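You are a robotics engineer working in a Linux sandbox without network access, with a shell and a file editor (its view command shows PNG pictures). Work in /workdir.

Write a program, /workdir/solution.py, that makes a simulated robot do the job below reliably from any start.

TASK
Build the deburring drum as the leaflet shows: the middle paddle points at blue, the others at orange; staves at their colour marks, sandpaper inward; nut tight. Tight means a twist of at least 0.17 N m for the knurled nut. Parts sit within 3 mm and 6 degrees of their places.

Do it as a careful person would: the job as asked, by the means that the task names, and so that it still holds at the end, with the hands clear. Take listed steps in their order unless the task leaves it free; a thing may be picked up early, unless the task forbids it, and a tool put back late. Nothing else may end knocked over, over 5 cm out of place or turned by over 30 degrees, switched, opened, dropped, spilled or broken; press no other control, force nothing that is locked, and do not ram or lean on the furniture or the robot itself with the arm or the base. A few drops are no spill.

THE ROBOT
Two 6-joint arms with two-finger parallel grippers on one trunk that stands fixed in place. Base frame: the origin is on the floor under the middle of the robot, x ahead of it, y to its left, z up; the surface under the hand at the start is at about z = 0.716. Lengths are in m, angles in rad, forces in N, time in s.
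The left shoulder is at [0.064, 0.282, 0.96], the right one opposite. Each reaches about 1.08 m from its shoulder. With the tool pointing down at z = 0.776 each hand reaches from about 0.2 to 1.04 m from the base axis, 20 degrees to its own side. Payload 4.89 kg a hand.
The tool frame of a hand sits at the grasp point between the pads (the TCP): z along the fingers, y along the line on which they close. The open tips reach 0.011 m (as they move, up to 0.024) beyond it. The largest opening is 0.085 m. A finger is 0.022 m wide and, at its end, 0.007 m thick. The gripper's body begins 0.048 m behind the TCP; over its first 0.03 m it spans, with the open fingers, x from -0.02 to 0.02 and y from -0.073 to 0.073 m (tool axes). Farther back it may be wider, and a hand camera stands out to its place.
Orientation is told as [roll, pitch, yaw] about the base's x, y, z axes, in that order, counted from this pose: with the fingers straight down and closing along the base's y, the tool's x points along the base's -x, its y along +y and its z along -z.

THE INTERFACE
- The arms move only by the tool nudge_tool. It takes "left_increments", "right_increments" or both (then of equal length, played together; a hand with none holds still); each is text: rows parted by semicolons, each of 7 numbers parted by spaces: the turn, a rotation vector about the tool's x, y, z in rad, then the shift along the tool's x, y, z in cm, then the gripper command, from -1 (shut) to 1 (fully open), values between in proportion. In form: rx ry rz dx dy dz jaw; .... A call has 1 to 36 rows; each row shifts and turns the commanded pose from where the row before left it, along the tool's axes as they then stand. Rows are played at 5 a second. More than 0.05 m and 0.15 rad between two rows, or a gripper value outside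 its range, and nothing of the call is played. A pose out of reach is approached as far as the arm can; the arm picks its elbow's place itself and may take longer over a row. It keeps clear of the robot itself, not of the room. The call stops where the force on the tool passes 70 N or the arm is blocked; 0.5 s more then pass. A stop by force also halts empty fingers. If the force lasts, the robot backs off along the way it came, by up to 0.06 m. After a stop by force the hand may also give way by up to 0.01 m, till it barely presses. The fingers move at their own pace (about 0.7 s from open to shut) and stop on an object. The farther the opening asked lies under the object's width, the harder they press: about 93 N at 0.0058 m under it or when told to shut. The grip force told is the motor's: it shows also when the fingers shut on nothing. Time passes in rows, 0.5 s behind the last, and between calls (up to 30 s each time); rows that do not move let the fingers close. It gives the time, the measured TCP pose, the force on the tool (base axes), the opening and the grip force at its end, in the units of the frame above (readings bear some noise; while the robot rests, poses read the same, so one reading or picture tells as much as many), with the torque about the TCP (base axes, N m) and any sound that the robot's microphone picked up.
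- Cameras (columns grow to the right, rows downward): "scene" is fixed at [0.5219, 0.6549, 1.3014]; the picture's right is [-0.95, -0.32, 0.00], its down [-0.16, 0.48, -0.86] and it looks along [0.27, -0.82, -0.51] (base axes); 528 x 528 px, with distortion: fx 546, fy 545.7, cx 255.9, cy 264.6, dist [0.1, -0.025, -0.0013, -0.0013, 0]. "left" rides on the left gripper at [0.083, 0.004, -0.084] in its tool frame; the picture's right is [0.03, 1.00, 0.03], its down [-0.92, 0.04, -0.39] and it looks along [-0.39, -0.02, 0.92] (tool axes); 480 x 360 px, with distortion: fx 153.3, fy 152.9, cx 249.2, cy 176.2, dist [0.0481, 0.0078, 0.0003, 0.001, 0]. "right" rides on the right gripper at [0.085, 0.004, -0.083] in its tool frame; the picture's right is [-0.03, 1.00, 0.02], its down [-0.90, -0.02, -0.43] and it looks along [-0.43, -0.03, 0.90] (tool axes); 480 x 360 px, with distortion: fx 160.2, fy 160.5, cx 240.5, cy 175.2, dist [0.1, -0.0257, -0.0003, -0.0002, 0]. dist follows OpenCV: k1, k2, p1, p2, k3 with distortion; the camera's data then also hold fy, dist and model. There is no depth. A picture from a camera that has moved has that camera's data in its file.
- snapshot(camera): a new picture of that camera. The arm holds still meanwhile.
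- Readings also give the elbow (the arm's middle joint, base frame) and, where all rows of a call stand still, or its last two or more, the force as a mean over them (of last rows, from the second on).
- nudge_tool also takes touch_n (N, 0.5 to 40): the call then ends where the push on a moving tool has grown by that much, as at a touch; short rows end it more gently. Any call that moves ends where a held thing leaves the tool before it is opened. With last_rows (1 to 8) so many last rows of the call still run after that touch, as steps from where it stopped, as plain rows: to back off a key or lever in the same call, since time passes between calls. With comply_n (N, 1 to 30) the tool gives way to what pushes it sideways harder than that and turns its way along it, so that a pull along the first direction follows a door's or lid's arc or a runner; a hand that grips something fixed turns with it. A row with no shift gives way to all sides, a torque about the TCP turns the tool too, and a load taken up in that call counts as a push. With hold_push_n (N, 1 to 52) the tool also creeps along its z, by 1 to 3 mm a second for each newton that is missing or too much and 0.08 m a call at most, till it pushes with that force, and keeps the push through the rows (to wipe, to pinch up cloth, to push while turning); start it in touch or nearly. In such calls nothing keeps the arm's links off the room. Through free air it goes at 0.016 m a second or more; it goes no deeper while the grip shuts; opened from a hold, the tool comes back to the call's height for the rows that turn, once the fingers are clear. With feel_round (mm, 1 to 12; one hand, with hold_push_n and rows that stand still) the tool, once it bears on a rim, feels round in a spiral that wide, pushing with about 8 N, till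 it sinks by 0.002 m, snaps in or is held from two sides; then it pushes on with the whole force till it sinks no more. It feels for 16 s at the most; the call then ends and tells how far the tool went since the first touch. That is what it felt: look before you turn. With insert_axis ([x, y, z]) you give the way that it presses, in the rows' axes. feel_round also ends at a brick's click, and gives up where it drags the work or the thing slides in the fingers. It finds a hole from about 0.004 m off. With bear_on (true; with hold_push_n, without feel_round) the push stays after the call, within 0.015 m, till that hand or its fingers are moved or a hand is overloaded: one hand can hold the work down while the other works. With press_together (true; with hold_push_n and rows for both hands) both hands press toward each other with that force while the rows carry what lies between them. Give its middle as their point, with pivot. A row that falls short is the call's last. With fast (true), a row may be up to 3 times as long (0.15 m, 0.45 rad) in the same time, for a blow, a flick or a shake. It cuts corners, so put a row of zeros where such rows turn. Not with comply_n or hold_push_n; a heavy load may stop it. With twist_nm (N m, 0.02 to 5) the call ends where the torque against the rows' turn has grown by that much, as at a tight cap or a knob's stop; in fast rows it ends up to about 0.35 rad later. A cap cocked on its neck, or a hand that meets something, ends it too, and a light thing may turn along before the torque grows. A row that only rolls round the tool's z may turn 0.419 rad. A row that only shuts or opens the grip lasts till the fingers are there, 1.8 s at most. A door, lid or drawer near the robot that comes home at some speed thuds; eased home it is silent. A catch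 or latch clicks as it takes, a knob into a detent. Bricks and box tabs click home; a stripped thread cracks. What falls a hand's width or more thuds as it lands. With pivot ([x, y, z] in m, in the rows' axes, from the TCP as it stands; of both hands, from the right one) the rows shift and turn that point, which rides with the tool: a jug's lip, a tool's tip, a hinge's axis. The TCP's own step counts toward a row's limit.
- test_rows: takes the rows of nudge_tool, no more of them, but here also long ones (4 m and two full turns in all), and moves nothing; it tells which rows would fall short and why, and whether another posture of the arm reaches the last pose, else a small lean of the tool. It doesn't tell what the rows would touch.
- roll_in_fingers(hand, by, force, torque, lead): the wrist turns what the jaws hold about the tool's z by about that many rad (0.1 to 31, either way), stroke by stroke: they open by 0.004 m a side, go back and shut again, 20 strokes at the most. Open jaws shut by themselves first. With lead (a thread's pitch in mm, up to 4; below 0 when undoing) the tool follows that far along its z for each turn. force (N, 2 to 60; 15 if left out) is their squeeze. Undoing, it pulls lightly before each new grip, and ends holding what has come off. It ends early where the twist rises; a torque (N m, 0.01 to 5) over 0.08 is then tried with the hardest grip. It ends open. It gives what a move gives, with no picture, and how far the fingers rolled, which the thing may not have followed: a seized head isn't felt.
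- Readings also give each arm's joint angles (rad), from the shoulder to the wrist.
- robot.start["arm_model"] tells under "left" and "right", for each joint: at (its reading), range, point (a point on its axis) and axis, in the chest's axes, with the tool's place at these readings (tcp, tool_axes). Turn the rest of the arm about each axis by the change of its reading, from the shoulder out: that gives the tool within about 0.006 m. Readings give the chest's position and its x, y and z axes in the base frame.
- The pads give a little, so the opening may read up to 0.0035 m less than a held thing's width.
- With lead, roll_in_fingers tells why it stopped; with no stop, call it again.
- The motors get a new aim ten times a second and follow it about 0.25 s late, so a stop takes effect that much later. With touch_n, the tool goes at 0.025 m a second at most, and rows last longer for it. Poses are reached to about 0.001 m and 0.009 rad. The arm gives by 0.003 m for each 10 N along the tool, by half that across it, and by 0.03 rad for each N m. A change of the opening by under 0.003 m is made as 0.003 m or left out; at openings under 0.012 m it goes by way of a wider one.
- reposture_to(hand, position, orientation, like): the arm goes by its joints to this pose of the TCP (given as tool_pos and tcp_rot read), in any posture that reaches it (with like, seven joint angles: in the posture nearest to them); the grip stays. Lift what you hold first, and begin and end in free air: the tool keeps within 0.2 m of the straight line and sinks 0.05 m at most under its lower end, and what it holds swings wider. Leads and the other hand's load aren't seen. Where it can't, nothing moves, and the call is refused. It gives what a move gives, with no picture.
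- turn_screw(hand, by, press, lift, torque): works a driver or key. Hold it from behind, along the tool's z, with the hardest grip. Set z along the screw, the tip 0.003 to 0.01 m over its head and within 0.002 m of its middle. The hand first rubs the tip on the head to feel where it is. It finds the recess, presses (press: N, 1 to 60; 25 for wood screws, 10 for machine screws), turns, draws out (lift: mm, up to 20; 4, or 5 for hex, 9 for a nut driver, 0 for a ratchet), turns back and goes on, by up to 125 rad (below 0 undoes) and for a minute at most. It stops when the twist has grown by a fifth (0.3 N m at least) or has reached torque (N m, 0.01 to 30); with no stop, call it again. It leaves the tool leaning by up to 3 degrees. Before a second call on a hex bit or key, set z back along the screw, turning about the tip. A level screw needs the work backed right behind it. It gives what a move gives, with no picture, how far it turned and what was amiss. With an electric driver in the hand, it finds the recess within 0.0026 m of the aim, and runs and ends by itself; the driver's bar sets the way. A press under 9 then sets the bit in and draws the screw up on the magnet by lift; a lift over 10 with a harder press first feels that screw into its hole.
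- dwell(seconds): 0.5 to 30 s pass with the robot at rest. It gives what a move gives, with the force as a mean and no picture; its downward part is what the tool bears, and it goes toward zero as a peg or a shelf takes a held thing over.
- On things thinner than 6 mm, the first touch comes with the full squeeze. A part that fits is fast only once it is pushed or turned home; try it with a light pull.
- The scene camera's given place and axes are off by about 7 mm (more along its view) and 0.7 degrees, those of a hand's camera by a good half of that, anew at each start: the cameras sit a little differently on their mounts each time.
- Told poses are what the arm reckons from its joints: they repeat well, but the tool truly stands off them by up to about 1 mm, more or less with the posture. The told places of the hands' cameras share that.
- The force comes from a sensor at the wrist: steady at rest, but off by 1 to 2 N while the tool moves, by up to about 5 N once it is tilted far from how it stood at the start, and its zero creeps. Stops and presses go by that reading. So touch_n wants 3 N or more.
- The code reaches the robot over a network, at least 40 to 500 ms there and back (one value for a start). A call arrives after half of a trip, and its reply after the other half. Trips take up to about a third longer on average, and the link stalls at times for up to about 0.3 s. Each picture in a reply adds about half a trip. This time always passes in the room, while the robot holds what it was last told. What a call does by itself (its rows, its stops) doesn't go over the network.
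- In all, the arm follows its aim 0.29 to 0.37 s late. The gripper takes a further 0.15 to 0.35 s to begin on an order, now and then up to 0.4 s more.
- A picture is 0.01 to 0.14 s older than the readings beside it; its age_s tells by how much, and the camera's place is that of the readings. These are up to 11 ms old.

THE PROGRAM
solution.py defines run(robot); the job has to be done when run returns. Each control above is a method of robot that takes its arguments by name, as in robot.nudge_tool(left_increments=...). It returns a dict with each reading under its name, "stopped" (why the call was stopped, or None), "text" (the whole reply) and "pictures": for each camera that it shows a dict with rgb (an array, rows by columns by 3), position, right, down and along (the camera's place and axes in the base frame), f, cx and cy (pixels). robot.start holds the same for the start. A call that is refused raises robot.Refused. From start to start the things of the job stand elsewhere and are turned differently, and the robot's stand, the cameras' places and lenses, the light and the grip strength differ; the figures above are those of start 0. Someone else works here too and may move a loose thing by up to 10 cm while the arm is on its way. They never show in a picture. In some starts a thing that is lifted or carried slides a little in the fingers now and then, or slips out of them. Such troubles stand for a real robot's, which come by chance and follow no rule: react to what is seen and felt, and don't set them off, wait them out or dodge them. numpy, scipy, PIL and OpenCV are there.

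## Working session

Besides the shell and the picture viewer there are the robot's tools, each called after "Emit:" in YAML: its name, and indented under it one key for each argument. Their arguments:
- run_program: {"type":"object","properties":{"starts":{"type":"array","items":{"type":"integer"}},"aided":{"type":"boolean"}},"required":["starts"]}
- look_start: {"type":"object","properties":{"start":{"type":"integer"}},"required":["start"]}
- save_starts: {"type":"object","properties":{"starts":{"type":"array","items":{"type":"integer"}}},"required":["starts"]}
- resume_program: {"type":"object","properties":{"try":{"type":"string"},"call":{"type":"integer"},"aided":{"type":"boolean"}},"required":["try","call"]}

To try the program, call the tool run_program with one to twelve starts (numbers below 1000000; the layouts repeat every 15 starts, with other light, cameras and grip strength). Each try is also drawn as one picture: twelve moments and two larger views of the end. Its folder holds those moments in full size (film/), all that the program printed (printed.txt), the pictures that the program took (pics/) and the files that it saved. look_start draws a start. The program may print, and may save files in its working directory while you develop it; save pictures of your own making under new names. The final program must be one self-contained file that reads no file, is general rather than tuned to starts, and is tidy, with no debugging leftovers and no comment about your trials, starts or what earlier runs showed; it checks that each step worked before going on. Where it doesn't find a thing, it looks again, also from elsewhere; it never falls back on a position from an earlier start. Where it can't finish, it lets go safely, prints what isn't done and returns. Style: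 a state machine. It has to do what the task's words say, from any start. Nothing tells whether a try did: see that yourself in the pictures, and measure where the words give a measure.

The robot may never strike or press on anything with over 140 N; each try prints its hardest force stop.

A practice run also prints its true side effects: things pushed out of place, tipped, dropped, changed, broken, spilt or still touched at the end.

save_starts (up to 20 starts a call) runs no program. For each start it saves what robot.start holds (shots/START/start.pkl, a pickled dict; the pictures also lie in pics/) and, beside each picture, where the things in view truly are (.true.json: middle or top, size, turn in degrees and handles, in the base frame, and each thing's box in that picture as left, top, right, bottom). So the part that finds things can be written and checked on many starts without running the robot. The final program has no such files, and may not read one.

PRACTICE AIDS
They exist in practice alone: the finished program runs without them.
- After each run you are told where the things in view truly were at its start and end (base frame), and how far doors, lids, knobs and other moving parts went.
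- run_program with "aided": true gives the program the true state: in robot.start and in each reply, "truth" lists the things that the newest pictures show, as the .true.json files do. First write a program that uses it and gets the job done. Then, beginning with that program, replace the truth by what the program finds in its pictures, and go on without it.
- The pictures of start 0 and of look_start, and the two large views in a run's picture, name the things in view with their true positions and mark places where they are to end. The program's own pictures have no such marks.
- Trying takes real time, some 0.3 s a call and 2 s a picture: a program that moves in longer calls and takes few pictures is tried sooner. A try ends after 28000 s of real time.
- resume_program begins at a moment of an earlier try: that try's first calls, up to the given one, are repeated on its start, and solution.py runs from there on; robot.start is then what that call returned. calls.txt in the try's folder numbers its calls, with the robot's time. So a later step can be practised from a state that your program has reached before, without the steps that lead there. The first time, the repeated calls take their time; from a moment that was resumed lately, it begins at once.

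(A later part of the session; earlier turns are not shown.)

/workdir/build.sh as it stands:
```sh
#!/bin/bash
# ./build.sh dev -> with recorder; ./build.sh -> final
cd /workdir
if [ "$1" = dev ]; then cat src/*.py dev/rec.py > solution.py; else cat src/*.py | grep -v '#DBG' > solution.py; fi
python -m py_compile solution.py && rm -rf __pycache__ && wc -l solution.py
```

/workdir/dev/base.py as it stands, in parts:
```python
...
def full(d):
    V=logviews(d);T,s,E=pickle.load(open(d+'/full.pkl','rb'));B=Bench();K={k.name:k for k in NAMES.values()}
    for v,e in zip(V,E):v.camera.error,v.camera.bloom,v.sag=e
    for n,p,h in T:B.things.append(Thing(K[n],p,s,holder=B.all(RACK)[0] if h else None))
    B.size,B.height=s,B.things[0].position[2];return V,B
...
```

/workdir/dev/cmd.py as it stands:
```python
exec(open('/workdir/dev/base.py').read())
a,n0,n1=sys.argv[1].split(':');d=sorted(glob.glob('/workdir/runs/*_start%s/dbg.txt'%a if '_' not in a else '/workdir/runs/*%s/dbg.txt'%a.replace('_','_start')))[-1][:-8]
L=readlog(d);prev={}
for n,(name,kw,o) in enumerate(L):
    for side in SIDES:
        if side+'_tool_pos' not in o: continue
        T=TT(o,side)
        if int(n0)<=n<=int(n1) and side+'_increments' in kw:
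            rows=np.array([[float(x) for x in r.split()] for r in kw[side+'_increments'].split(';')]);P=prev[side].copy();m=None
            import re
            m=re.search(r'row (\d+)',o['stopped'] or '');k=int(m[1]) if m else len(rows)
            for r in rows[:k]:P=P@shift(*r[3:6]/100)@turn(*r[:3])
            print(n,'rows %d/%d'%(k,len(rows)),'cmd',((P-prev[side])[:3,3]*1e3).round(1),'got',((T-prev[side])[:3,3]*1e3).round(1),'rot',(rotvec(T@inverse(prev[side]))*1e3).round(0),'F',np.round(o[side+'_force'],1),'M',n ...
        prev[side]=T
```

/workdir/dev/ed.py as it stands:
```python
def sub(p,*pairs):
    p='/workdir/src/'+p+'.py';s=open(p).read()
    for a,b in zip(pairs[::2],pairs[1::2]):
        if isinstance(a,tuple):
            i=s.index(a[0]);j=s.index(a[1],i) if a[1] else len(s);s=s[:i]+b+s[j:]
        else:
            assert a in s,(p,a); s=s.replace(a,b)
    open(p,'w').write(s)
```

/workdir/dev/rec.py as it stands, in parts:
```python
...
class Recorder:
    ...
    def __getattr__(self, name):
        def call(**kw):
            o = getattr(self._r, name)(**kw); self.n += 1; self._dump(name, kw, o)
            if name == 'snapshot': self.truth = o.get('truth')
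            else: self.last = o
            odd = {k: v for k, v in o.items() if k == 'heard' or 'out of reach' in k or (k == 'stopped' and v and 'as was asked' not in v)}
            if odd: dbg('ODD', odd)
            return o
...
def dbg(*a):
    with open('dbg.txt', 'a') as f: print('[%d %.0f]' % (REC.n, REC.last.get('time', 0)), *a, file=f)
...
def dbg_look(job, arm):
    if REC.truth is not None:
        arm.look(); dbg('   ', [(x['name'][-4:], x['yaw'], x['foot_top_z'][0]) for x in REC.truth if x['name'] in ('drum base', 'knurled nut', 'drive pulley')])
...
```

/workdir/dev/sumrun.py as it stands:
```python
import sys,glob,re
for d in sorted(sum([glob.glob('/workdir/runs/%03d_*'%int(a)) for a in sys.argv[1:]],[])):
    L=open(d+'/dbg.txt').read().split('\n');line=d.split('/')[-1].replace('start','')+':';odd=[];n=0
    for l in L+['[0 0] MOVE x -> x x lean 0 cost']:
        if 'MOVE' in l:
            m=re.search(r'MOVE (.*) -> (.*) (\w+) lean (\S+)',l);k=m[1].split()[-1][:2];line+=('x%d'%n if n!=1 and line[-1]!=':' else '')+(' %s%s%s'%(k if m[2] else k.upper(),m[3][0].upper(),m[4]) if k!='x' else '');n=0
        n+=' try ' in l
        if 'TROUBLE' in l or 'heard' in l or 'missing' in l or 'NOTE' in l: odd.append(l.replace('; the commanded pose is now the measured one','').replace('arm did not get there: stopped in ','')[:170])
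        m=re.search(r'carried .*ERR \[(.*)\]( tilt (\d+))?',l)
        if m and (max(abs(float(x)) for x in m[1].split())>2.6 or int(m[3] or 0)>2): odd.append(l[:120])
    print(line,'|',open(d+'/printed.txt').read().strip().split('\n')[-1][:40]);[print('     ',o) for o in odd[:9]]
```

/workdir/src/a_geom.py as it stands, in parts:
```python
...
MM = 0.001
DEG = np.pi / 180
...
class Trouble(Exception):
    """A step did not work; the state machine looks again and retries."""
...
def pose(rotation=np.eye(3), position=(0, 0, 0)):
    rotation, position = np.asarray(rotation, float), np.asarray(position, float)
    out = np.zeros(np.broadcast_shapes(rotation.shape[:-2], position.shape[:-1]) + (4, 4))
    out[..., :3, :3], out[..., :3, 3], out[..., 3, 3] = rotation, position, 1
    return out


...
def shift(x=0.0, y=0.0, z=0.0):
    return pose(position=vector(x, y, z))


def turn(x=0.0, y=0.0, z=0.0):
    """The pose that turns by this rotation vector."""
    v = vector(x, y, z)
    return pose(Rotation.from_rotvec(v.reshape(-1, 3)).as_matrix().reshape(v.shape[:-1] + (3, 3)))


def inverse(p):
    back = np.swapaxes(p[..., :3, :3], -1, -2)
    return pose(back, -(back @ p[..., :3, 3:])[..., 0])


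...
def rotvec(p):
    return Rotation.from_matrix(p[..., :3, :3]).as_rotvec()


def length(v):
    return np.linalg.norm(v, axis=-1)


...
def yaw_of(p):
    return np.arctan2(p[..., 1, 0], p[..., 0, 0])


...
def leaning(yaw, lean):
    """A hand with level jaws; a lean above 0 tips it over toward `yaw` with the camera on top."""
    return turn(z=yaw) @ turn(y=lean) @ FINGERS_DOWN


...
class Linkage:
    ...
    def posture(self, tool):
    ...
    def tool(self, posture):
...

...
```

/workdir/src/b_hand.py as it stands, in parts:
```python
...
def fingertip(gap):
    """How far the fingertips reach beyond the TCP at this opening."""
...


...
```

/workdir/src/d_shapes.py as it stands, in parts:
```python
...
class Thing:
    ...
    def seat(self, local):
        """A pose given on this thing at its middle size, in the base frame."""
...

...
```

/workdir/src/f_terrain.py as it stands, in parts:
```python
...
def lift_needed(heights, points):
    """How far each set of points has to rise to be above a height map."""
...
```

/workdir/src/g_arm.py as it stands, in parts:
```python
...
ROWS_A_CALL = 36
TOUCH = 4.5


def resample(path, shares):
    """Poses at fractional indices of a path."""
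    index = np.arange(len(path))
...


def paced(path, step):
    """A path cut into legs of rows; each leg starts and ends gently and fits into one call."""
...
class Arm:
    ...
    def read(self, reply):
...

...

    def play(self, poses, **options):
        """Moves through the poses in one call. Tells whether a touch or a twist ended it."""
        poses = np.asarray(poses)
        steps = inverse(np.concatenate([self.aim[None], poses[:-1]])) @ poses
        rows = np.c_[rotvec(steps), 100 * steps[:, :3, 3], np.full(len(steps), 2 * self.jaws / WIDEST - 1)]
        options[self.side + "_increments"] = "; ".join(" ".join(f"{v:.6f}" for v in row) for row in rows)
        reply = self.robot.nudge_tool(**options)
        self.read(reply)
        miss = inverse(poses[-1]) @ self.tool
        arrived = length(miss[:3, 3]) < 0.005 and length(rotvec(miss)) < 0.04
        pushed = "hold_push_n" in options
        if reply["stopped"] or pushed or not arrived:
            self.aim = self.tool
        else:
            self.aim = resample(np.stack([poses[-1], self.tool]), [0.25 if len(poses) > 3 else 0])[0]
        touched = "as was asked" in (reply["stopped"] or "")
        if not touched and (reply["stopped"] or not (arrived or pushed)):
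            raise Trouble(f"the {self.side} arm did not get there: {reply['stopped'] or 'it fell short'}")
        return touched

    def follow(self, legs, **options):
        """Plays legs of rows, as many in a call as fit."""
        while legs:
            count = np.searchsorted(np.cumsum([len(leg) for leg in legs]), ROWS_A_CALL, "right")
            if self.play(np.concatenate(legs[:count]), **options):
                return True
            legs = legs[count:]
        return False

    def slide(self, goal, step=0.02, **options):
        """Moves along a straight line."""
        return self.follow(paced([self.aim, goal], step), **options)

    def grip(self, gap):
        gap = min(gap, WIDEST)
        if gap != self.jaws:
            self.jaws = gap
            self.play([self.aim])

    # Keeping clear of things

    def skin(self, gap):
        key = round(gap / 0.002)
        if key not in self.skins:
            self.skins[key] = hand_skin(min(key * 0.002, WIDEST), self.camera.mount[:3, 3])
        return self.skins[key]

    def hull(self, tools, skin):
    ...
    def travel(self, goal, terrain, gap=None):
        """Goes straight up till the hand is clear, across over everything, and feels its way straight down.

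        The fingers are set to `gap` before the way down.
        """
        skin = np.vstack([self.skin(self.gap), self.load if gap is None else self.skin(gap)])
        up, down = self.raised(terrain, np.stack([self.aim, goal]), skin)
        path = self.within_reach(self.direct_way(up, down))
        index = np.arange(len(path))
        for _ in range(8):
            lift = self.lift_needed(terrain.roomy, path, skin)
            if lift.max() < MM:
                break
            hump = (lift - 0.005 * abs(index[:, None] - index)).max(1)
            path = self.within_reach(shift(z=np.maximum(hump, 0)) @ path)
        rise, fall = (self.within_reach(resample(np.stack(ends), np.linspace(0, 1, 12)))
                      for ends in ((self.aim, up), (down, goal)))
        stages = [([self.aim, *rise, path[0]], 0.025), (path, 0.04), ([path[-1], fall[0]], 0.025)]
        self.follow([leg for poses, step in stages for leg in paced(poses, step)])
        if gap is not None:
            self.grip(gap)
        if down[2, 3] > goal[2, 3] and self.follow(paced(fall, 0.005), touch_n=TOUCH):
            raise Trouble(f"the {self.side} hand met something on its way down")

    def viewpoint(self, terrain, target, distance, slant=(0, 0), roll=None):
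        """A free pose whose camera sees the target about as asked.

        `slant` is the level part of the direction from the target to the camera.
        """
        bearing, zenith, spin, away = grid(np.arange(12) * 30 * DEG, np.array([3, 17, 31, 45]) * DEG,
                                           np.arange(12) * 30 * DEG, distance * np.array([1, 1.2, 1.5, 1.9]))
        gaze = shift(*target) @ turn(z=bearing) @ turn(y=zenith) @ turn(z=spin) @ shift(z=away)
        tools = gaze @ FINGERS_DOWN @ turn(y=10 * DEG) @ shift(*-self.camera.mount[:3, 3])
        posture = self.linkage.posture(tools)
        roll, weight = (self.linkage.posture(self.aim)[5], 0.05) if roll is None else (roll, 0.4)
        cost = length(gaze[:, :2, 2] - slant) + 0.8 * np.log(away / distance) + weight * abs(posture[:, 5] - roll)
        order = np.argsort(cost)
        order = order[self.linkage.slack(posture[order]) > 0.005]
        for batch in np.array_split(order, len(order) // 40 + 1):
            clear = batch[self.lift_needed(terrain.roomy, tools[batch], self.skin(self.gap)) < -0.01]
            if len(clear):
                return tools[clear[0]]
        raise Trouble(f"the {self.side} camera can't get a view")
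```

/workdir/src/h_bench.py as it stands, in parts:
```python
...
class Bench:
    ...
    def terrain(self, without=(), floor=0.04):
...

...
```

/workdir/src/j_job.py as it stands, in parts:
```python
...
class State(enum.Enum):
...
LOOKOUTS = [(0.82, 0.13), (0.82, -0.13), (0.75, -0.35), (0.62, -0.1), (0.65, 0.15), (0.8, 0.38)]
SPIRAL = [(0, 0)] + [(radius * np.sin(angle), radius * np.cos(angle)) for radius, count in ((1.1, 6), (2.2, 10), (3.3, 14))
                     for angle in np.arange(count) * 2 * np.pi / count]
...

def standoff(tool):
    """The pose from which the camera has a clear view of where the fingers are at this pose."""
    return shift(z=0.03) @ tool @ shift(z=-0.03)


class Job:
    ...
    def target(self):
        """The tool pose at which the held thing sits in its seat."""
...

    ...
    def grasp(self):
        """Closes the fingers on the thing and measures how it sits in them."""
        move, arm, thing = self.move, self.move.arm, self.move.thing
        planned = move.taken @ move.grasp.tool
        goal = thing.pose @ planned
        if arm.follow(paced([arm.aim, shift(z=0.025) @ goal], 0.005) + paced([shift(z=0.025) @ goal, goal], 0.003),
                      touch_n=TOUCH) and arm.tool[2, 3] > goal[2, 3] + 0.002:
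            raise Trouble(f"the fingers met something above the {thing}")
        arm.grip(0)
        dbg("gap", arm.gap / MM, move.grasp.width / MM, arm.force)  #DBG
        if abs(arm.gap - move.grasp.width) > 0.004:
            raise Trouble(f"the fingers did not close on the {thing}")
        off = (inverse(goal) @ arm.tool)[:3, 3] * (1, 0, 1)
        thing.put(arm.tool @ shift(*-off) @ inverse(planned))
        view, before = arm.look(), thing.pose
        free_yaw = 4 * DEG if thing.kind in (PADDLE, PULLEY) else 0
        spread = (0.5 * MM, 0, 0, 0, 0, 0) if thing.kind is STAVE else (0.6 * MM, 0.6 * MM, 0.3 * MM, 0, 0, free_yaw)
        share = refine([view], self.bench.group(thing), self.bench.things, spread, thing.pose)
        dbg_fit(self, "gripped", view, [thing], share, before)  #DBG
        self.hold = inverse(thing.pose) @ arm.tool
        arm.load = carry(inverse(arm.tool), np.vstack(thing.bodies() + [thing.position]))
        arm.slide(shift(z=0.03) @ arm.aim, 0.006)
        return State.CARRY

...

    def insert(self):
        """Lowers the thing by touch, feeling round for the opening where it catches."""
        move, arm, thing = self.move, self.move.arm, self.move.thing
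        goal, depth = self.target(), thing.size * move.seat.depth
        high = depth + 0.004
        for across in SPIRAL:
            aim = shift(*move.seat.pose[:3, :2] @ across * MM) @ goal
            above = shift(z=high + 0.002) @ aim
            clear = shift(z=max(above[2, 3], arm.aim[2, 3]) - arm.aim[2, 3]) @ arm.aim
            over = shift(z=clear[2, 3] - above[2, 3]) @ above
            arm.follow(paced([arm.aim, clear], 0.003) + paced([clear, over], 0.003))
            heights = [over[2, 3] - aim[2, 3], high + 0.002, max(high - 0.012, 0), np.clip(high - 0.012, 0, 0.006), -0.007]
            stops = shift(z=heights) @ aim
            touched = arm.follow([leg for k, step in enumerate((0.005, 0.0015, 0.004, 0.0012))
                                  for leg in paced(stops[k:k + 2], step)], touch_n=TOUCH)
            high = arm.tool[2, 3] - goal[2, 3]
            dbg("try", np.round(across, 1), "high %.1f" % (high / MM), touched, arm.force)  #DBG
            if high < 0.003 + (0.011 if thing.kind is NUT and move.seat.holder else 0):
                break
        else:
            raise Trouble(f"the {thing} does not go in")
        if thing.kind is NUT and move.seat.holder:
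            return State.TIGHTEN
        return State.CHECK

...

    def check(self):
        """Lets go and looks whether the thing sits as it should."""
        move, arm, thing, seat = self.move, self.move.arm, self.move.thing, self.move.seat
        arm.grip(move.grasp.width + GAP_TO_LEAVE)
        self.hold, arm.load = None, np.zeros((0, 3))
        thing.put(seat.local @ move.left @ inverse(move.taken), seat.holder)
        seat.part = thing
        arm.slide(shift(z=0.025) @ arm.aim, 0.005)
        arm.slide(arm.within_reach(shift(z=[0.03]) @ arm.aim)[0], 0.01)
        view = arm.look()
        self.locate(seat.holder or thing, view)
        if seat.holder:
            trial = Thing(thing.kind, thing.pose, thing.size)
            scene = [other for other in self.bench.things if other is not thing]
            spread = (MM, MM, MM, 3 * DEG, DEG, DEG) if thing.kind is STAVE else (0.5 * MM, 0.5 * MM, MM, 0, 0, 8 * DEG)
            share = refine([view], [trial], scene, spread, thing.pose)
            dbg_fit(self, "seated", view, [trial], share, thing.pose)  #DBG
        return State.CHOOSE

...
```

```bash
cd /workdir && export OMP_NUM_THREADS=1 OPENBLAS_NUM_THREADS=1
cat > /tmp/e.py <<'E'
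exec(open('/workdir/dev/ed.py').read())
sub('g_arm',
'TOUCH = 4.5\n','TOUCH = 4.5\nGIVE = 0.3 * MM\n',
('    def play(self','    def follow('),'''    def send(self, poses, **options):
        """Sends the poses as the rows of one call and returns why it was stopped, if it was."""
        steps = inverse(np.concatenate([self.aim[None], poses[:-1]])) @ poses
        rows = np.c_[rotvec(steps), 100 * steps[:, :3, 3], np.full(len(steps), 2 * self.jaws / WIDEST - 1)]
        options[self.side + "_increments"] = "; ".join(" ".join(f"{v:.6f}" for v in row) for row in rows)
        reply = self.robot.nudge_tool(**options)
        self.read(reply)
        if reply["stopped"] and "asked" not in reply["stopped"]:
            self.aim = self.tool
            raise Trouble(reply["stopped"])
        return reply["stopped"]

    def play(self, poses, **options):
        """Moves through the poses in one call and tells whether a touch ended it."""
        if self.send(poses, **options):
            line = resample(np.concatenate([self.aim[None], poses]), np.linspace(0, len(poses), 20 * len(poses)))
            self.aim = line[length(line[:, :3, 3] - self.tool[:3, 3]).argmin()]
            return True
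        miss = inverse(poses[-1]) @ self.tool
        if length(miss[:3, 3]) > 0.005 or length(rotvec(miss)) > 0.04:
            self.aim = self.tool
            raise Trouble(f"the {self.side} arm did not get there")
        self.aim = resample(np.stack([poses[-1], self.tool]), [0.25 if len(poses) > 3 else 0])[0]
        return False

    def press(self, force, turns=(0, 0), **options):
        """Presses straight down while the hand rolls through `turns`, then eases off.

        Tells whether a twist ended it.
        """
        stopped = self.send(self.aim @ turn(z=turns), hold_push_n=force, **options)
        self.aim = self.tool
        if not stopped:
            self.aim = shift(z=-GIVE * np.clip(self.force[2], 0, force)) @ self.tool
            self.settle(self.tool)
        return bool(stopped)

    def settle(self, goal):
        """Goes to a pose nearby while something may hold the hand back, and takes over where it ends up."""
        self.send(goal[None])
        moved = inverse(goal) @ self.tool
        self.aim = goal if length(moved[:3, 3]) < 0.002 and length(rotvec(moved)) < 0.015 else self.tool

''',
('    def grip(self','    # Keeping clear'),'''    def grip(self, gap):
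        self.jaws = min(gap, WIDEST)
        self.settle(self.aim)

    def holds(self, width):
        """Shuts the fingers and tells whether they close on a thing of this width."""
        self.grip(0)
        return abs(self.gap - width) < 0.004

''',
'        if gap is not None:\n            self.grip(gap)','        if gap not in (None, self.jaws):\n            self.grip(gap)',
'            clear = batch[self.lift_needed(terrain.roomy, tools[batch], self.skin(self.gap)) < -0.01]','            clear = batch[self.lift_needed(terrain.roomy, tools[batch], skin) < -0.01]',
'        order = np.argsort(cost)\n','        order, skin = np.argsort(cost), np.vstack([self.skin(self.gap), self.load])\n')
sub('j_job',
('SPIRAL =','def standoff'),'''NUDGE, PUSH, HOLD_DOWN = 10, 12, 30
SNUG, TIGHT = 0.07, 0.27
PAST_THE_RIM = {PADDLE: 0.014, STAVE: 0.009, DISC: 0.005, BEARING: 0.01, PULLEY: 0.008, NUT: 0.011, BASE: 0.02}


''',
('        arm.grip(0)\n        dbg("gap"','        off = '),'''        if not arm.holds(move.grasp.width):
            raise Trouble(f"the fingers did not close on the {thing}")
''',
('    def insert(self','    def check('),'''    def lower(self, goal, depth):
        """Feels straight down toward the goal and returns how far above it the hand stops."""
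        arm = self.move.arm
        high = arm.aim[2, 3] - goal[2, 3]
        heights = np.minimum([high, depth + 0.008, max(depth - 0.026, 0.008), 0.008, -0.009], high)
        stops = shift(z=heights - high) @ arm.aim
        arm.follow([leg for k, step in enumerate((0.005, 0.0015, 0.004, 0.0012))
                    for leg in paced(stops[k:k + 2], step)], touch_n=NUDGE)
        dbg("try high %.1f" % ((arm.tool[2, 3] - goal[2, 3]) / MM), (arm.tool - goal)[:2, 3] / MM, arm.force)  #DBG
        return arm.tool[2, 3] - goal[2, 3]

    def insert(self):
        """Lowers the thing by touch, feeling round for the opening where it catches."""
        move, arm, thing = self.move, self.move.arm, self.move.thing
        goal, depth = self.target(), thing.size * move.seat.depth
        arm.slide(shift(z=arm.aim[2, 3] - goal[2, 3]) @ goal, 0.003)
        reaches = [3, 5]
        while self.lower(goal, depth) > PAST_THE_RIM[thing.kind]:
            if not reaches:
                raise Trouble(f"the {thing} does not go in")
            arm.press(PUSH, feel_round=reaches.pop(0), insert_axis=list(-arm.aim[2, :3]))
            dbg("felt", (arm.tool - goal)[:3, 3] / MM, rotvec(arm.tool @ inverse(goal)) / DEG, arm.force)  #DBG
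        return State.TIGHTEN if thing.kind is NUT and move.seat.holder else State.CHECK

    def tighten(self):
        """Runs the nut down stroke by stroke, then tightens it while pressing the base onto the bench."""
        arm, width = self.move.arm, self.move.grasp.width
        axis = (arm.tool @ inverse(self.hold))[:2, 3]
        height = self.move.seat.pose[2, 3] + fingertip(width) + 0.006
        most_roll, firm = arm.linkage.most_roll - 0.15, False
        for stroke in range(24):
            firm = firm or stroke > 10
            pace = 0.08 if firm else 0.3
            room = arm.linkage.posture(arm.aim)[5] + most_roll
            turns = np.r_[np.zeros(6 if firm else 2), np.arange(pace, room, pace)][:ROWS_A_CALL]
            stopped = arm.press(HOLD_DOWN if firm else TOUCH, turns, twist_nm=TIGHT if firm else SNUG)
            dbg("stroke", stroke, firm, stopped, arm.twist, arm.force, (arm.tool[:3, 3] - (*axis, height)) / MM)  #DBG
            dbg_look(self, arm)  #DBG
            if stopped and firm:
                self.nut_tight = True
                return State.CHECK
            firm = firm or stopped
            arm.grip(width + GAP_TO_LEAVE)
            upright = shift(*axis, height) @ leaning(yaw_of(arm.tool) + np.pi, 0)
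            back = most_roll - arm.linkage.posture(upright)[5]
            arm.play(upright @ turn(z=-np.linspace(0, back, int(abs(back) / 0.4) + 2)))
            if not arm.holds(width):
                raise Trouble("the fingers lost the nut")
        raise Trouble("the nut does not get tight")

''')
E
python /tmp/e.py && sed -i "s/'as was asked' not in v/'asked' not in v/; s/if k == 'heard' or/if k == 'heard' or 'first touch' in k or/" dev/rec.py && ./build.sh dev
```

```text
1770 solution.py
```

Emit:
run_program:
  starts: [21,23,24,26,28,33]
  aided: true

```text
start 21: the program ran to its end; ended at 683 s after 255 calls; force stops 0; side effects: none; picture: runs/021_start21/film.png
truly, at the start (base frame, m): drum base middle [0.744, -0.11, 0.801], turned 22.0 degrees; sanding stave middle [0.764, 0.09, 0.771], turned -80.0 degrees; sanding stave middle [0.71, 0.08, 0.771], turned 99.0 degrees; sanding stave middle [0.819, 0.1, 0.771], turned -80.0 degrees; sanding stave middle [0.695, 0.16, 0.771], turned -80.0 degrees; sanding stave middle [0.804, 0.18, 0.771], turned -81.0 degrees; sanding stave middle [0.75, 0.17, 0.771], turned -80.0 degrees; drum paddle middle [0.599, 0.132, 0.73], turned 98.0 degrees; drum paddle middle [0.596, -0.25, 0.73], turned -88.0 degrees; drum paddle middle [0.586, -0.134, 0.73], turned -56.0 degrees; drum end disc middle [0.767, -0.306, 0.733], turned -157.0 degrees; ball bearing middle [0.569, -0.352, 0.723], turned 76.0 degrees; drive pulley middle [0.597, -0.033, 0.727], turned 119.0 degrees; knurled nut middle [0.625, -0.298, 0.726], turned -63.0 degrees; thumb nut middle [0.566, 0.264, 0.726], turned -120.0 degrees; press punch middle [0.539, 0.351, 0.745], turned -82.0 degrees
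truly, at the end (base frame, m): drum base middle [0.747, -0.105, 0.801], turned 22.0 degrees; sanding stave middle [0.717, -0.144, 0.771], turned 142.0 degrees; sanding stave middle [0.778, -0.067, 0.771], turned -39.0 degrees; sanding stave middle [0.796, -0.113, 0.771], turned -98.0 degrees; sanding stave middle [0.766, -0.151, 0.771], turned -158.0 degrees; sanding stave middle [0.73, -0.06, 0.771], turned 22.0 degrees; sanding stave middle [0.699, -0.098, 0.771], turned 82.0 degrees; drum paddle middle [0.745, -0.098, 0.796], turned 21.0 degrees; drum paddle middle [0.739, -0.104, 0.773], turned 81.0 degrees; drum paddle middle [0.743, -0.112, 0.751], turned 142.0 degrees; drum end disc middle [0.748, -0.105, 0.824], turned -99.0 degrees; ball bearing middle [0.748, -0.105, 0.844], turned -143.0 degrees; drive pulley middle [0.747, -0.105, 0.857], turned 81.0 degrees; knurled nut middle [0.747, -0.105, 0.882], turned 79.0 degrees; punch holder middle [0.538, 0.533, 0.725], turned -92.0 degrees; blue plug middle [0.569, -0.498, 0.723], turned -11.0 degrees

start 23: the program ran to its end; ended at 920 s after 342 calls; force stops 0; side effects: none; picture: runs/021_start23/film.png
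truly, at the start (base frame, m): drum base middle [0.873, 0.065, 0.806], turned -47.0 degrees; sanding stave middle [0.914, 0.323, 0.778], turned -77.0 degrees; sanding stave middle [0.863, 0.311, 0.778], turned -77.0 degrees; sanding stave middle [0.83, 0.226, 0.778], turned -77.0 degrees; sanding stave middle [0.88, 0.237, 0.778], turned 103.0 degrees; sanding stave middle [0.931, 0.249, 0.778], turned -77.0 degrees; sanding stave middle [0.812, 0.3, 0.778], turned -77.0 degrees; drum paddle middle [0.718, 0.162, 0.74], turned -10.0 degrees; drum paddle middle [0.793, -0.087, 0.74], turned 37.0 degrees; drum paddle middle [0.761, -0.003, 0.74], turned 166.0 degrees; drum end disc middle [0.975, -0.121, 0.743], turned 177.0 degrees; ball bearing middle [1.012, 0.022, 0.734], turned 125.0 degrees; drive pulley middle [0.719, 0.07, 0.737], turned 61.0 degrees; knurled nut middle [0.792, -0.194, 0.737], turned 103.0 degrees; thumb nut middle [0.725, 0.416, 0.737], turned -103.0 degrees; press punch middle [0.73, 0.509, 0.756], turned -100.0 degrees
truly, at the end (base frame, m): drum base middle [0.833, 0.096, 0.806], turned -53.0 degrees; sanding stave middle [0.791, 0.114, 0.778], turned 67.0 degrees; sanding stave middle [0.839, 0.051, 0.778], turned -173.0 degrees; sanding stave middle [0.797, 0.069, 0.778], turned 127.0 degrees; sanding stave middle [0.876, 0.079, 0.778], turned -113.0 degrees; drum paddle middle [0.826, 0.099, 0.76], turned 68.0 degrees; drum end disc middle [0.833, 0.097, 0.828], turned -173.0 degrees; drive pulley middle [0.833, 0.096, 0.859], turned 69.0 degrees; knurled nut middle [0.833, 0.096, 0.875], turned -77.0 degrees; press punch middle [0.73, 0.509, 0.756], turned -100.0 degrees; punch holder middle [0.745, 0.651, 0.735], turned -77.0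 degrees; press punch middle [0.767, 0.502, 0.756], turned -100.0 degrees; thumb nut middle [0.725, 0.416, 0.737], turned -103.0 degrees; blue plug middle [0.708, -0.38, 0.734], turned 55.0 degrees; punch rack middle [0.786, 0.499, 0.742], turned -100.0 degrees; press punch middle [0.804, 0.495, 0.756], turned -100.0 degrees

start 24: the program ran to its end; ended at 428 s after 153 calls; force stops 0; side effects: none; picture: runs/021_start24/film.png
truly, at the start (base frame, m): drum base middle [0.816, -0.273, 0.788], turned -33.0 degrees; sanding stave middle [0.882, 0.015, 0.762], turned 64.0 degrees; sanding stave middle [0.838, 0.036, 0.762], turned 64.0 degrees; sanding stave middle [0.806, -0.028, 0.762], turned 64.0 degrees; sanding stave middle [0.85, -0.05, 0.762], turned 64.0 degrees; sanding stave middle [0.926, -0.007, 0.762], turned 64.0 degrees; sanding stave middle [0.894, -0.071, 0.762], turned 64.0 degrees; drum paddle middle [0.766, 0.067, 0.726], turned 51.0 degrees; drum paddle middle [0.681, -0.155, 0.726], turned -31.0 degrees; drum paddle middle [0.678, -0.343, 0.726], turned -139.0 degrees; drum end disc middle [0.727, -0.478, 0.729], turned -94.0 degrees; ball bearing middle [0.571, -0.407, 0.72], turned -6.0 degrees; drive pulley middle [0.601, -0.236, 0.723], turned -37.0 degrees; knurled nut middle [0.594, -0.364, 0.723], turned -126.0 degrees; thumb nut middle [0.664, 0.184, 0.723], turned -156.0 degrees; press punch middle [0.774, 0.166, 0.744], turned -68.0 degrees
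truly, at the end (base frame, m): drum base middle [0.773, -0.309, 0.788], turned -33.0 degrees; sanding stave middle [0.793, -0.347, 0.762], turned -153.0 degrees; sanding stave middle [0.729, -0.306, 0.762], turned 87.0 degrees; sanding stave middle [0.797, -0.272, 0.762], turned -33.0 degrees; drum paddle middle [0.777, -0.302, 0.784], turned -33.0 degrees; drum paddle middle [0.78, -0.309, 0.764], turned -93.0 degrees; drum paddle middle [0.776, -0.315, 0.745], turned -153.0 degrees; drum end disc middle [0.727, -0.478, 0.729], turned -94.0 degrees; ball bearing middle [0.571, -0.407, 0.72], turned -6.0 degrees; drive pulley middle [0.601, -0.236, 0.723], turned -37.0 degrees; knurled nut middle [0.594, -0.364, 0.723], turned -126.0 degrees; blue plug middle [0.487, -0.591, 0.72], turned -8.0 degrees; yellow plug middle [0.553, -0.608, 0.72], turned 23.0 degrees; red plug middle [0.512, -0.521, 0.72], turned -59.0 degrees; black plug middle [0.585, -0.549, 0.721], turned -11.0 degrees; green plug middle [0.648, -0.669, 0.72], turned -8.0 degrees

start 26: the program ran to its end; ended at 221 s after 82 calls; force stops 0; side effects: none; picture: runs/021_start26/film.png
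truly, at the start (base frame, m): drum base middle [0.82, 0.026, 0.801], turned -77.0 degrees; sanding stave middle [0.921, 0.215, 0.773], turned -126.0 degrees; sanding stave middle [0.839, 0.275, 0.773], turned 52.0 degrees; sanding stave middle [0.882, 0.335, 0.773], turned -126.0 degrees; sanding stave middle [0.965, 0.275, 0.773], turned -126.0 degrees; sanding stave middle [0.88, 0.245, 0.773], turned -126.0 degrees; sanding stave middle [0.924, 0.305, 0.773], turned 54.0 degrees; drum paddle middle [0.759, 0.282, 0.736], turned 39.0 degrees; drum paddle middle [0.707, 0.187, 0.736], turned 7.0 degrees; drum paddle middle [0.773, -0.114, 0.736], turned -109.0 degrees; drum end disc middle [0.88, -0.212, 0.739], turned -84.0 degrees; ball bearing middle [0.9, -0.079, 0.73], turned 61.0 degrees; drive pulley middle [0.65, -0.256, 0.733], turned 99.0 degrees; knurled nut middle [0.662, -0.077, 0.733], turned 8.0 degrees; press punch middle [0.746, 0.446, 0.752], turned -75.0 degrees; thumb nut middle [0.686, 0.4, 0.733], turned -91.0 degrees
truly, at the end (base frame, m): drum base middle [0.822, 0.028, 0.801], turned -76.0 degrees; sanding stave middle [0.921, 0.215, 0.773], turned -126.0 degrees; sanding stave middle [0.839, 0.275, 0.773], turned 52.0 degrees; sanding stave middle [0.882, 0.335, 0.773], turned -126.0 degrees; sanding stave middle [0.965, 0.275, 0.773], turned -126.0 degrees; sanding stave middle [0.88, 0.245, 0.773], turned -126.0 degrees; sanding stave middle [0.924, 0.305, 0.773], turned 54.0 degrees; drum paddle middle [0.759, 0.282, 0.736], turned 39.0 degrees; drum paddle middle [0.83, 0.03, 0.755], turned -76.0 degrees; drum paddle middle [0.827, 0.022, 0.776], turned -136.0 degrees; drum end disc middle [0.88, -0.212, 0.739], turned -84.0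 degrees; ball bearing middle [0.9, -0.079, 0.73], turned 61.0 degrees; drive pulley middle [0.65, -0.256, 0.733], turned 99.0 degrees; knurled nut middle [0.662, -0.077, 0.733], turned 8.0 degrees; punch holder middle [0.714, 0.627, 0.731], turned -83.0 degrees; press punch middle [0.746, 0.446, 0.752], turned -75.0 degrees

start 28: the program ran to its end; ended at 133 s after 48 calls; force stops 0; side effects: none; picture: runs/021_start28/film.png
truly, at the start (base frame, m): drum base middle [0.792, -0.202, 0.8], turned 179.0 degrees; sanding stave middle [0.772, -0.006, 0.772], turned 87.0 degrees; sanding stave middle [0.873, -0.011, 0.772], turned -93.0 degrees; sanding stave middle [0.87, -0.086, 0.772], turned -94.0 degrees; sanding stave middle [0.819, -0.083, 0.772], turned 87.0 degrees; sanding stave middle [0.768, -0.081, 0.772], turned -93.0 degrees; sanding stave middle [0.823, -0.009, 0.772], turned 87.0 degrees; drum paddle middle [0.635, 0.073, 0.735], turned -73.0 degrees; drum paddle middle [0.639, -0.087, 0.735], turned -92.0 degrees; drum paddle middle [0.66, -0.316, 0.735], turned 115.0 degrees; drum end disc middle [0.756, -0.415, 0.738], turned 147.0 degrees; ball bearing middle [0.555, -0.149, 0.729], turned 59.0 degrees; drive pulley middle [0.541, -0.244, 0.732], turned -88.0 degrees; knurled nut middle [0.551, -0.372, 0.732], turned 77.0 degrees; press punch middle [0.665, 0.247, 0.752], turned -94.0 degrees; press punch middle [0.703, 0.244, 0.752], turned -94.0 degrees
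truly, at the end (base frame, m): drum base middle [0.792, -0.202, 0.8], turned 178.0 degrees; sanding stave middle [0.772, -0.006, 0.772], turned 87.0 degrees; sanding stave middle [0.873, -0.011, 0.772], turned -93.0 degrees; sanding stave middle [0.87, -0.086, 0.772], turned -94.0 degrees; sanding stave middle [0.819, -0.083, 0.772], turned 87.0 degrees; sanding stave middle [0.768, -0.081, 0.772], turned -93.0 degrees; sanding stave middle [0.823, -0.009, 0.772], turned 87.0 degrees; drum paddle middle [0.635, 0.073, 0.735], turned -73.0 degrees; drum paddle middle [0.785, -0.198, 0.754], turned 58.0 degrees; drum paddle middle [0.66, -0.316, 0.735], turned 115.0 degrees; drum end disc middle [0.756, -0.415, 0.738], turned 147.0 degrees; ball bearing middle [0.555, -0.149, 0.729], turned 59.0 degrees; drive pulley middle [0.541, -0.244, 0.732], turned -88.0 degrees; knurled nut middle [0.551, -0.372, 0.732], turned 77.0 degrees; blue plug middle [0.488, -0.628, 0.729], turned -12.0 degrees; red plug middle [0.497, -0.53, 0.729], turned 36.0 degrees

start 33: the program ran to its end; ended at 853 s after 333 calls; force stops 0; side effects: none; picture: runs/021_start33/film.png
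truly, at the start (base frame, m): drum base middle [0.729, -0.215, 0.798], turned -49.0 degrees; sanding stave middle [0.753, -0.035, 0.77], turned 90.0 degrees; sanding stave middle [0.754, 0.042, 0.77], turned -90.0 degrees; sanding stave middle [0.807, 0.042, 0.77], turned -89.0 degrees; sanding stave middle [0.806, -0.036, 0.77], turned -90.0 degrees; sanding stave middle [0.7, -0.035, 0.77], turned -90.0 degrees; sanding stave middle [0.7, 0.043, 0.77], turned -90.0 degrees; drum paddle middle [0.561, -0.498, 0.73], turned 30.0 degrees; drum paddle middle [0.541, -0.098, 0.73], turned 161.0 degrees; drum paddle middle [0.537, -0.236, 0.73], turned -16.0 degrees; drum end disc middle [0.726, -0.424, 0.734], turned -109.0 degrees; ball bearing middle [0.481, -0.367, 0.724], turned 145.0 degrees; drive pulley middle [0.592, 0.057, 0.728], turned -101.0 degrees; knurled nut middle [0.518, -0.297, 0.727], turned -52.0 degrees; press punch middle [0.643, 0.262, 0.746], turned -106.0 degrees; press punch middle [0.677, 0.252, 0.746], turned -106.0 degrees
truly, at the end (base frame, m): drum base middle [0.662, -0.165, 0.798], turned -80.0 degrees; sanding stave middle [0.645, -0.208, 0.77], turned 160.0 degrees; sanding stave middle [0.678, -0.121, 0.77], turned -20.0 degrees; sanding stave middle [0.708, -0.157, 0.77], turned -80.0 degrees; sanding stave middle [0.616, -0.172, 0.77], turned 100.0 degrees; sanding stave middle [0.632, -0.129, 0.77], turned 40.0 degrees; sanding stave middle [0.691, -0.201, 0.77], turned -140.0 degrees; drum paddle middle [0.654, -0.167, 0.772], turned 105.0 degrees; drum paddle middle [0.67, -0.163, 0.794], turned -80.0 degrees; drum end disc middle [0.662, -0.165, 0.821], turned -81.0 degrees; ball bearing middle [0.662, -0.165, 0.84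], turned -100.0 degrees; drive pulley middle [0.662, -0.165, 0.852], turned -81.0 degrees; knurled nut middle [0.662, -0.165, 0.869], turned 155.0 degrees; black plug middle [0.499, -0.61, 0.725], turned -48.0 degrees; red plug middle [0.474, -0.564, 0.724], turned -14.0 degrees; yellow plug middle [0.541, -0.644, 0.724], turned 13.0 degrees
```

```bash
cd /workdir && export OMP_NUM_THREADS=1 OPENBLAS_NUM_THREADS=1 && python dev/sumrun.py 21; for s in 21 33; do sed -n '/MOVE nut/,$p' runs/021_start$s/dbg.txt | cut -c1-150 | tail -24; done; grep -h "felt\|first touch" runs/021_*/dbg.txt | cut -c1-150
```

```text
021_21: paR52 paR35 paR35 stL30 stR30 stL30 stL30 stR30 stL38 diR0 beR0 puR0 nuR0 | Not done: nut, tightening.
      [253 676] TROUBLE stopped in row 2 (right hand): it sank and bears again, or is held from two sides
021_23: paL45 paL35 paL35 BAL15 stL30 stL38 stL25 stL38 stL38 stL38 diR30 beR45 puL0 NUR0 nuL0 | The drum is built and its nut is tight.
021_24: paR35 paR35 paL45 BAR0 stL46 stR46 stR25 | Not done: orange stave, blue stave, blue
      [151 421] TROUBLE stopped in row 2 (right hand): it sank and bears again, or is held from two sides
021_26: paL45 paL35x0 paL35x2 | Not done: middle paddle, upper paddle, o
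      [59 152] ODD {'stopped': 'stopped in row 22 (left hand): the held thing left the tool', 'heard': 'thud'}
      [59 152] TROUBLE stopped in row 22 (left hand): the held thing left the tool
      [64 158] missing ['paddle']
      [73 177]   carried paddle ERR [0.4 -0.5 -1.0 0.2] tilt 4 0.025
      [80 213] TROUBLE stopped in row 2 (left hand): it sank and bears again, or is held from two sides
021_28: paR35 | Not done: lower paddle, middle paddle, u
      [46 124] TROUBLE stopped in row 2 (right hand): it sank and bears again, or is held from two sides
021_33: paR52x2 paR35 paR35 stR38 stR38 stR38 stR38 stR38 stR38 diR0 beR0 puR0 nuR0 | The drum is built and its nut is tight.
      [28 65] TROUBLE too few pictures show the base where it was
      [90 246]   carried paddle ERR [-1.2 -0.1 -1.2 -5.2] tilt 1 0.026
[241 646] MOVE nut -> nut right lean 0 cost 1.0 cpu 18
[244 652]   locate nut 0.66 [-0.1 -0.8 0.0 0.0 0.0 0.0] ERR [-0.3 0.1 0.6 0.0]
[247 659]   gripped nut 0.61 [0.7 0.2 -0.1 -0.0 0.0 -0.0] ERR [0.3 0.7 -0.5 0.0]
[250 667]   carried nut ERR [-1.1 0.7 -0.4 0.0] 0.032
[250 667]   held nut 0.64 [3.2 -0.1 -2.3 -1.1 1.9 0.0] ERR [1.9 0.6 -2.7 0.0]
[250 667]   locate base 0.96 [-0.1 0.2 0.0 0.0 0.0 -0.5] ERR [-0.4 1.7 -0.0 -0.2]
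[252 672] try high 15.3 [-0.105 -0.572] [-0.6 -0.6 -0.5]
[253 676] ODD {'stopped': 'stopped in row 2 (right hand): it sank and bears again, or is held from two sides; the commanded pose is now the measured o
[253 676] TROUBLE stopped in row 2 (right hand): it sank and bears again, or is held from two sides; the commanded pose is now the measured one
[253 676] RECOVER
[253 676] LEAVE
[272 698] TIGHTEN
[274 703] stroke 0 False False -0.02 [-2.2 -0.2  1.7] [-0.22  -0.967  6.75 ]
[275 703]     [('base', -51.0, 0.72), ('lley', -51.0, 0.844), (' nut', 67.0, 0.87)]
[280 719] stroke 1 False False 0.0 [2.8 0.3 0.6] [ 1.58  -0.367 -0.55 ]
[281 719]     [('base', -55.0, 0.72), ('lley', -54.0, 0.844), (' nut', 101.0, 0.869)]
[286 736] stroke 2 False False 0.0 [-2.3  2.2  1.7] [-2.22   0.933 -1.35 ]
[287 736]     [('base', -55.0, 0.72), ('lley', -55.0, 0.844), (' nut', 133.0, 0.867)]
[292 752] stroke 3 False False -0.02 [ 2.2 -1.9  1.2] [ 1.28  -1.867 -0.15 ]
[293 752]     [('base', -63.0, 0.72), ('lley', -62.0, 0.844), (' nut', 167.0, 0.866)]
[298 768] stroke 4 False False -0.01 [-1.6 -1.9  1.8] [-0.82   0.733 -0.15 ]
[299 768]     [('base', -64.0, 0.72), ('lley', -64.0, 0.844), (' nut', -154.0, 0.865)]
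[304 784] stroke 5 False False 0.0 [2.4 0.5 1.1] [ 1.38   0.533 -1.15 ]
[305 784]     [('base', -66.0, 0.72), ('lley', -66.0, 0.844), (' nut', -121.0, 0.864)]
[310 801] stroke 6 False False 0.01 [-2.6 -2.1  2. ] [-1.42  -0.967 -0.95 ]
[311 801]     [('base', -68.0, 0.72), ('lley', -68.0, 0.844), (' nut', -88.0, 0.863)]
[316 817] stroke 7 False False -0.01 [2.4 0.8 1.2] [ 1.48   1.333 -0.75 ]
[317 817]     [('base', -71.0, 0.72), ('lley', -70.0, 0.844), (' nut', -54.0, 0.862)]
[321 828] stroke 8 False True -0.06 [-1.2  1.   0.6] [-0.12  -0.967 -0.65 ]
[322 828]     [('base', -80.0, 0.72), ('lley', -80.0, 0.844), (' nut', 179.0, 0.861)]
[326 838] stroke 9 True True -0.14 [-2.3  0.9  4.6] [ 1.08  -0.667  1.15 ]
[327 838]     [('base', -80.0, 0.72), ('lley', -81.0, 0.844), (' nut', 155.0, 0.861)]
[331 845]   locate base 0.83 [-0.5 -0.1 0.0 -0.0 -0.0 1.1] ERR [-0.4 -0.7 -0.6 -30.0]
[331 845]   seated nut 0.45 [-0.8 0.3 1.6 -0.0 0.0 0.0] ERR [-1.2 -0.3 -0.4 0.0]
[331 845] LEAVE
[253 676] ODD {'stopped': 'stopped in row 2 (right hand): it sank and bears again, or is held from two sides; the commanded pose is now the measured o
[151 421] ODD {'stopped': 'stopped in row 2 (right hand): it sank and bears again, or is held from two sides; the commanded pose is now the measured o
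[77 203] ODD {'the left tool went since the first touch': [0.0008, 0.0003, -0.0055]}
[78 204] felt [ 1.502  0.259 74.924] [0.149 0.333 1.325] [-1.4 -1.4  4.1]
[80 213] ODD {'stopped': 'stopped in row 2 (left hand): it sank and bears again, or is held from two sides; the commanded pose is now the measured one
[46 124] ODD {'stopped': 'stopped in row 2 (right hand): it sank and bears again, or is held from two sides; the commanded pose is now the measured on
[76 213] felt [ 0.567 -0.011 22.12 ] [ 0.16  -0.077  0.105] [-0.6 -1.   1.4]
```

```bash
cd /workdir && export OMP_NUM_THREADS=1 OPENBLAS_NUM_THREADS=1 && grep -h "^\[\(8[3-9]\|9[0-9]\) " runs/021_start33/dbg.txt | cut -c1-130; grep -h "^\[\(5[5-9]\|6.\|7.\) " runs/021_start26/dbg.txt | cut -c1-130; python dev/cmd.py 26:57:60 40; python dev/cmd.py 33:85:89; python dev/fits.py 33,26 "kind=='paddle' and tag in ('gripped','held') and (84<n<92 or 66<n<75)"
```

```text
[84 232]   locate paddle 0.70 [-0.0 -0.6 0.0 -0.0 0.0 -0.5] ERR [-0.5 -0.8 -0.7 -0.8]
[87 240]   gripped paddle 0.62 [0.3 0.3 0.1 -0.0 -0.0 0.2] ERR [-0.3 -0.4 -0.5 -0.8]
[90 246]   carried paddle ERR [-1.2 -0.1 -1.2 -5.2] tilt 1 0.026
[90 246]   held paddle 0.49 [-0.7 0.4 2.9 0.0 2.4 0.0] ERR [-1.5 0.1 1.7 -5.2] tilt 1
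[90 246]   locate base 0.92 [-0.3 0.4 0.0 -0.0 0.0 -0.0] ERR [-1.2 -0.8 -0.6 -0.2]
[94 262] try high 0.3 [-0.038  0.223] [1.1 0.3 1.1]
[98 269]   locate base 0.82 [-0.0 -0.6 0.0 -0.0 0.0 0.3] ERR [-1.2 -0.4 -0.6 0.1]
[98 269]   seated paddle 0.51 [-0.7 -0.4 0.3 -0.0 0.0 -0.3] ERR [-1.7 -0.6 -0.5 -5.2]
[98 269] MOVE paddle -> upper paddle right lean 35 cost 0.4 cpu 25
[57 144]   gripped paddle 0.72 [-0.4 0.1 0.0 -0.0 0.0 -0.0] ERR [0.2 -0.2 -0.8 -0.2]
[59 152] ODD {'stopped': 'stopped in row 22 (left hand): the held thing left the tool; the commanded pose is now the measured one'
[59 152] TROUBLE stopped in row 22 (left hand): the held thing left the tool; the commanded pose is now the measured one
[59 152] RECOVER
[64 158] missing ['paddle']
[64 158] FIND
[64 158] MOVE paddle -> middle paddle left lean 35 cost 0.4 cpu 14
[67 164]   locate paddle 0.82 [-0.2 0.6 0.0 -0.0 0.0 0.5] ERR [0.5 0.5 -0.8 -0.3]
[70 170]   gripped paddle 0.80 [-0.5 -0.2 0.0 -0.0 0.0 0.7] ERR [-0.1 0.5 -0.8 0.4]
[73 177]   carried paddle ERR [0.4 -0.5 -1.0 0.2] tilt 4 0.025
[73 177]   held paddle 0.72 [0.1 -0.3 2.4 2.5 1.4 -0.0] ERR [0.2 -0.5 1.3 0.2] tilt 4
[73 177]   locate base 0.91 [0.6 0.3 0.0 0.0 -0.0 -0.0] ERR [0.8 0.3 -0.7 0.0]
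[76 186] try high 80.6 [ 0.102 -0.141] [ 0.8 -1.5 -0.7]
[77 203] ODD {'the left tool went since the first touch': [0.0008, 0.0003, -0.0055]}
[78 204] felt [ 1.502  0.259 74.924] [0.149 0.333 1.325] [-1.4 -1.4  4.1]
[79 206] try high 73.6 [1.202 0.359] [-0.4 -0.6 -1.1]
58 rows 8/8 cmd [ 0.1  0.  30. ] got [ 0.1  0.3 29.4] rot [0. 0. 0.] F [ 0.2 -1.  -1. ] M [ 0.04  0.03 -0.03] 25.4 
59 rows 22/22 cmd [-79.8 114.8  75. ] got [-80.1 114.5  75. ] rot [    1.    -1. -2337.] F [-0.7  0.9  0.2] M [-0.08 -0.1   0.02] 0.0 e commanded pose is now the measured one
60 rows 1/1 cmd [0. 0. 0.] got [0.1 0.1 0.2] rot [0. 0. 0.] F [-0.3  0.9  0.3] M [-0.09 -0.06  0.05] 32.8 
85 rows 20/20 cmd [-17.2  -3.8 -54.5] got [-16.7  -3.9 -54.5] rot [-0.  2. -9.] F [0.7 0.1 1.2] M [-0.03 -0.04 -0.02] 40.0 
86 rows 1/1 cmd [0. 0. 0.] got [0.  0.  0.1] rot [0. 0. 0.] F [1.  0.3 1.4] M [-0.04 -0.02 -0.02] 26.4 
88 rows 8/8 cmd [ 0.1 -0.  30. ] got [-0.4  0.  29.9] rot [0. 0. 0.] F [ 0.9 -0.1  0.5] M [-0.01  0.03 -0.04] 26.4 
89 rows 12/12 cmd [120.  -77.3 145.1] got [120.1 -77.2 145.4] rot [  -6.   -7. -531.] F [ 0.7  0.5 -0.3] M [-0.1   0.03  0.04] 26.0 
```

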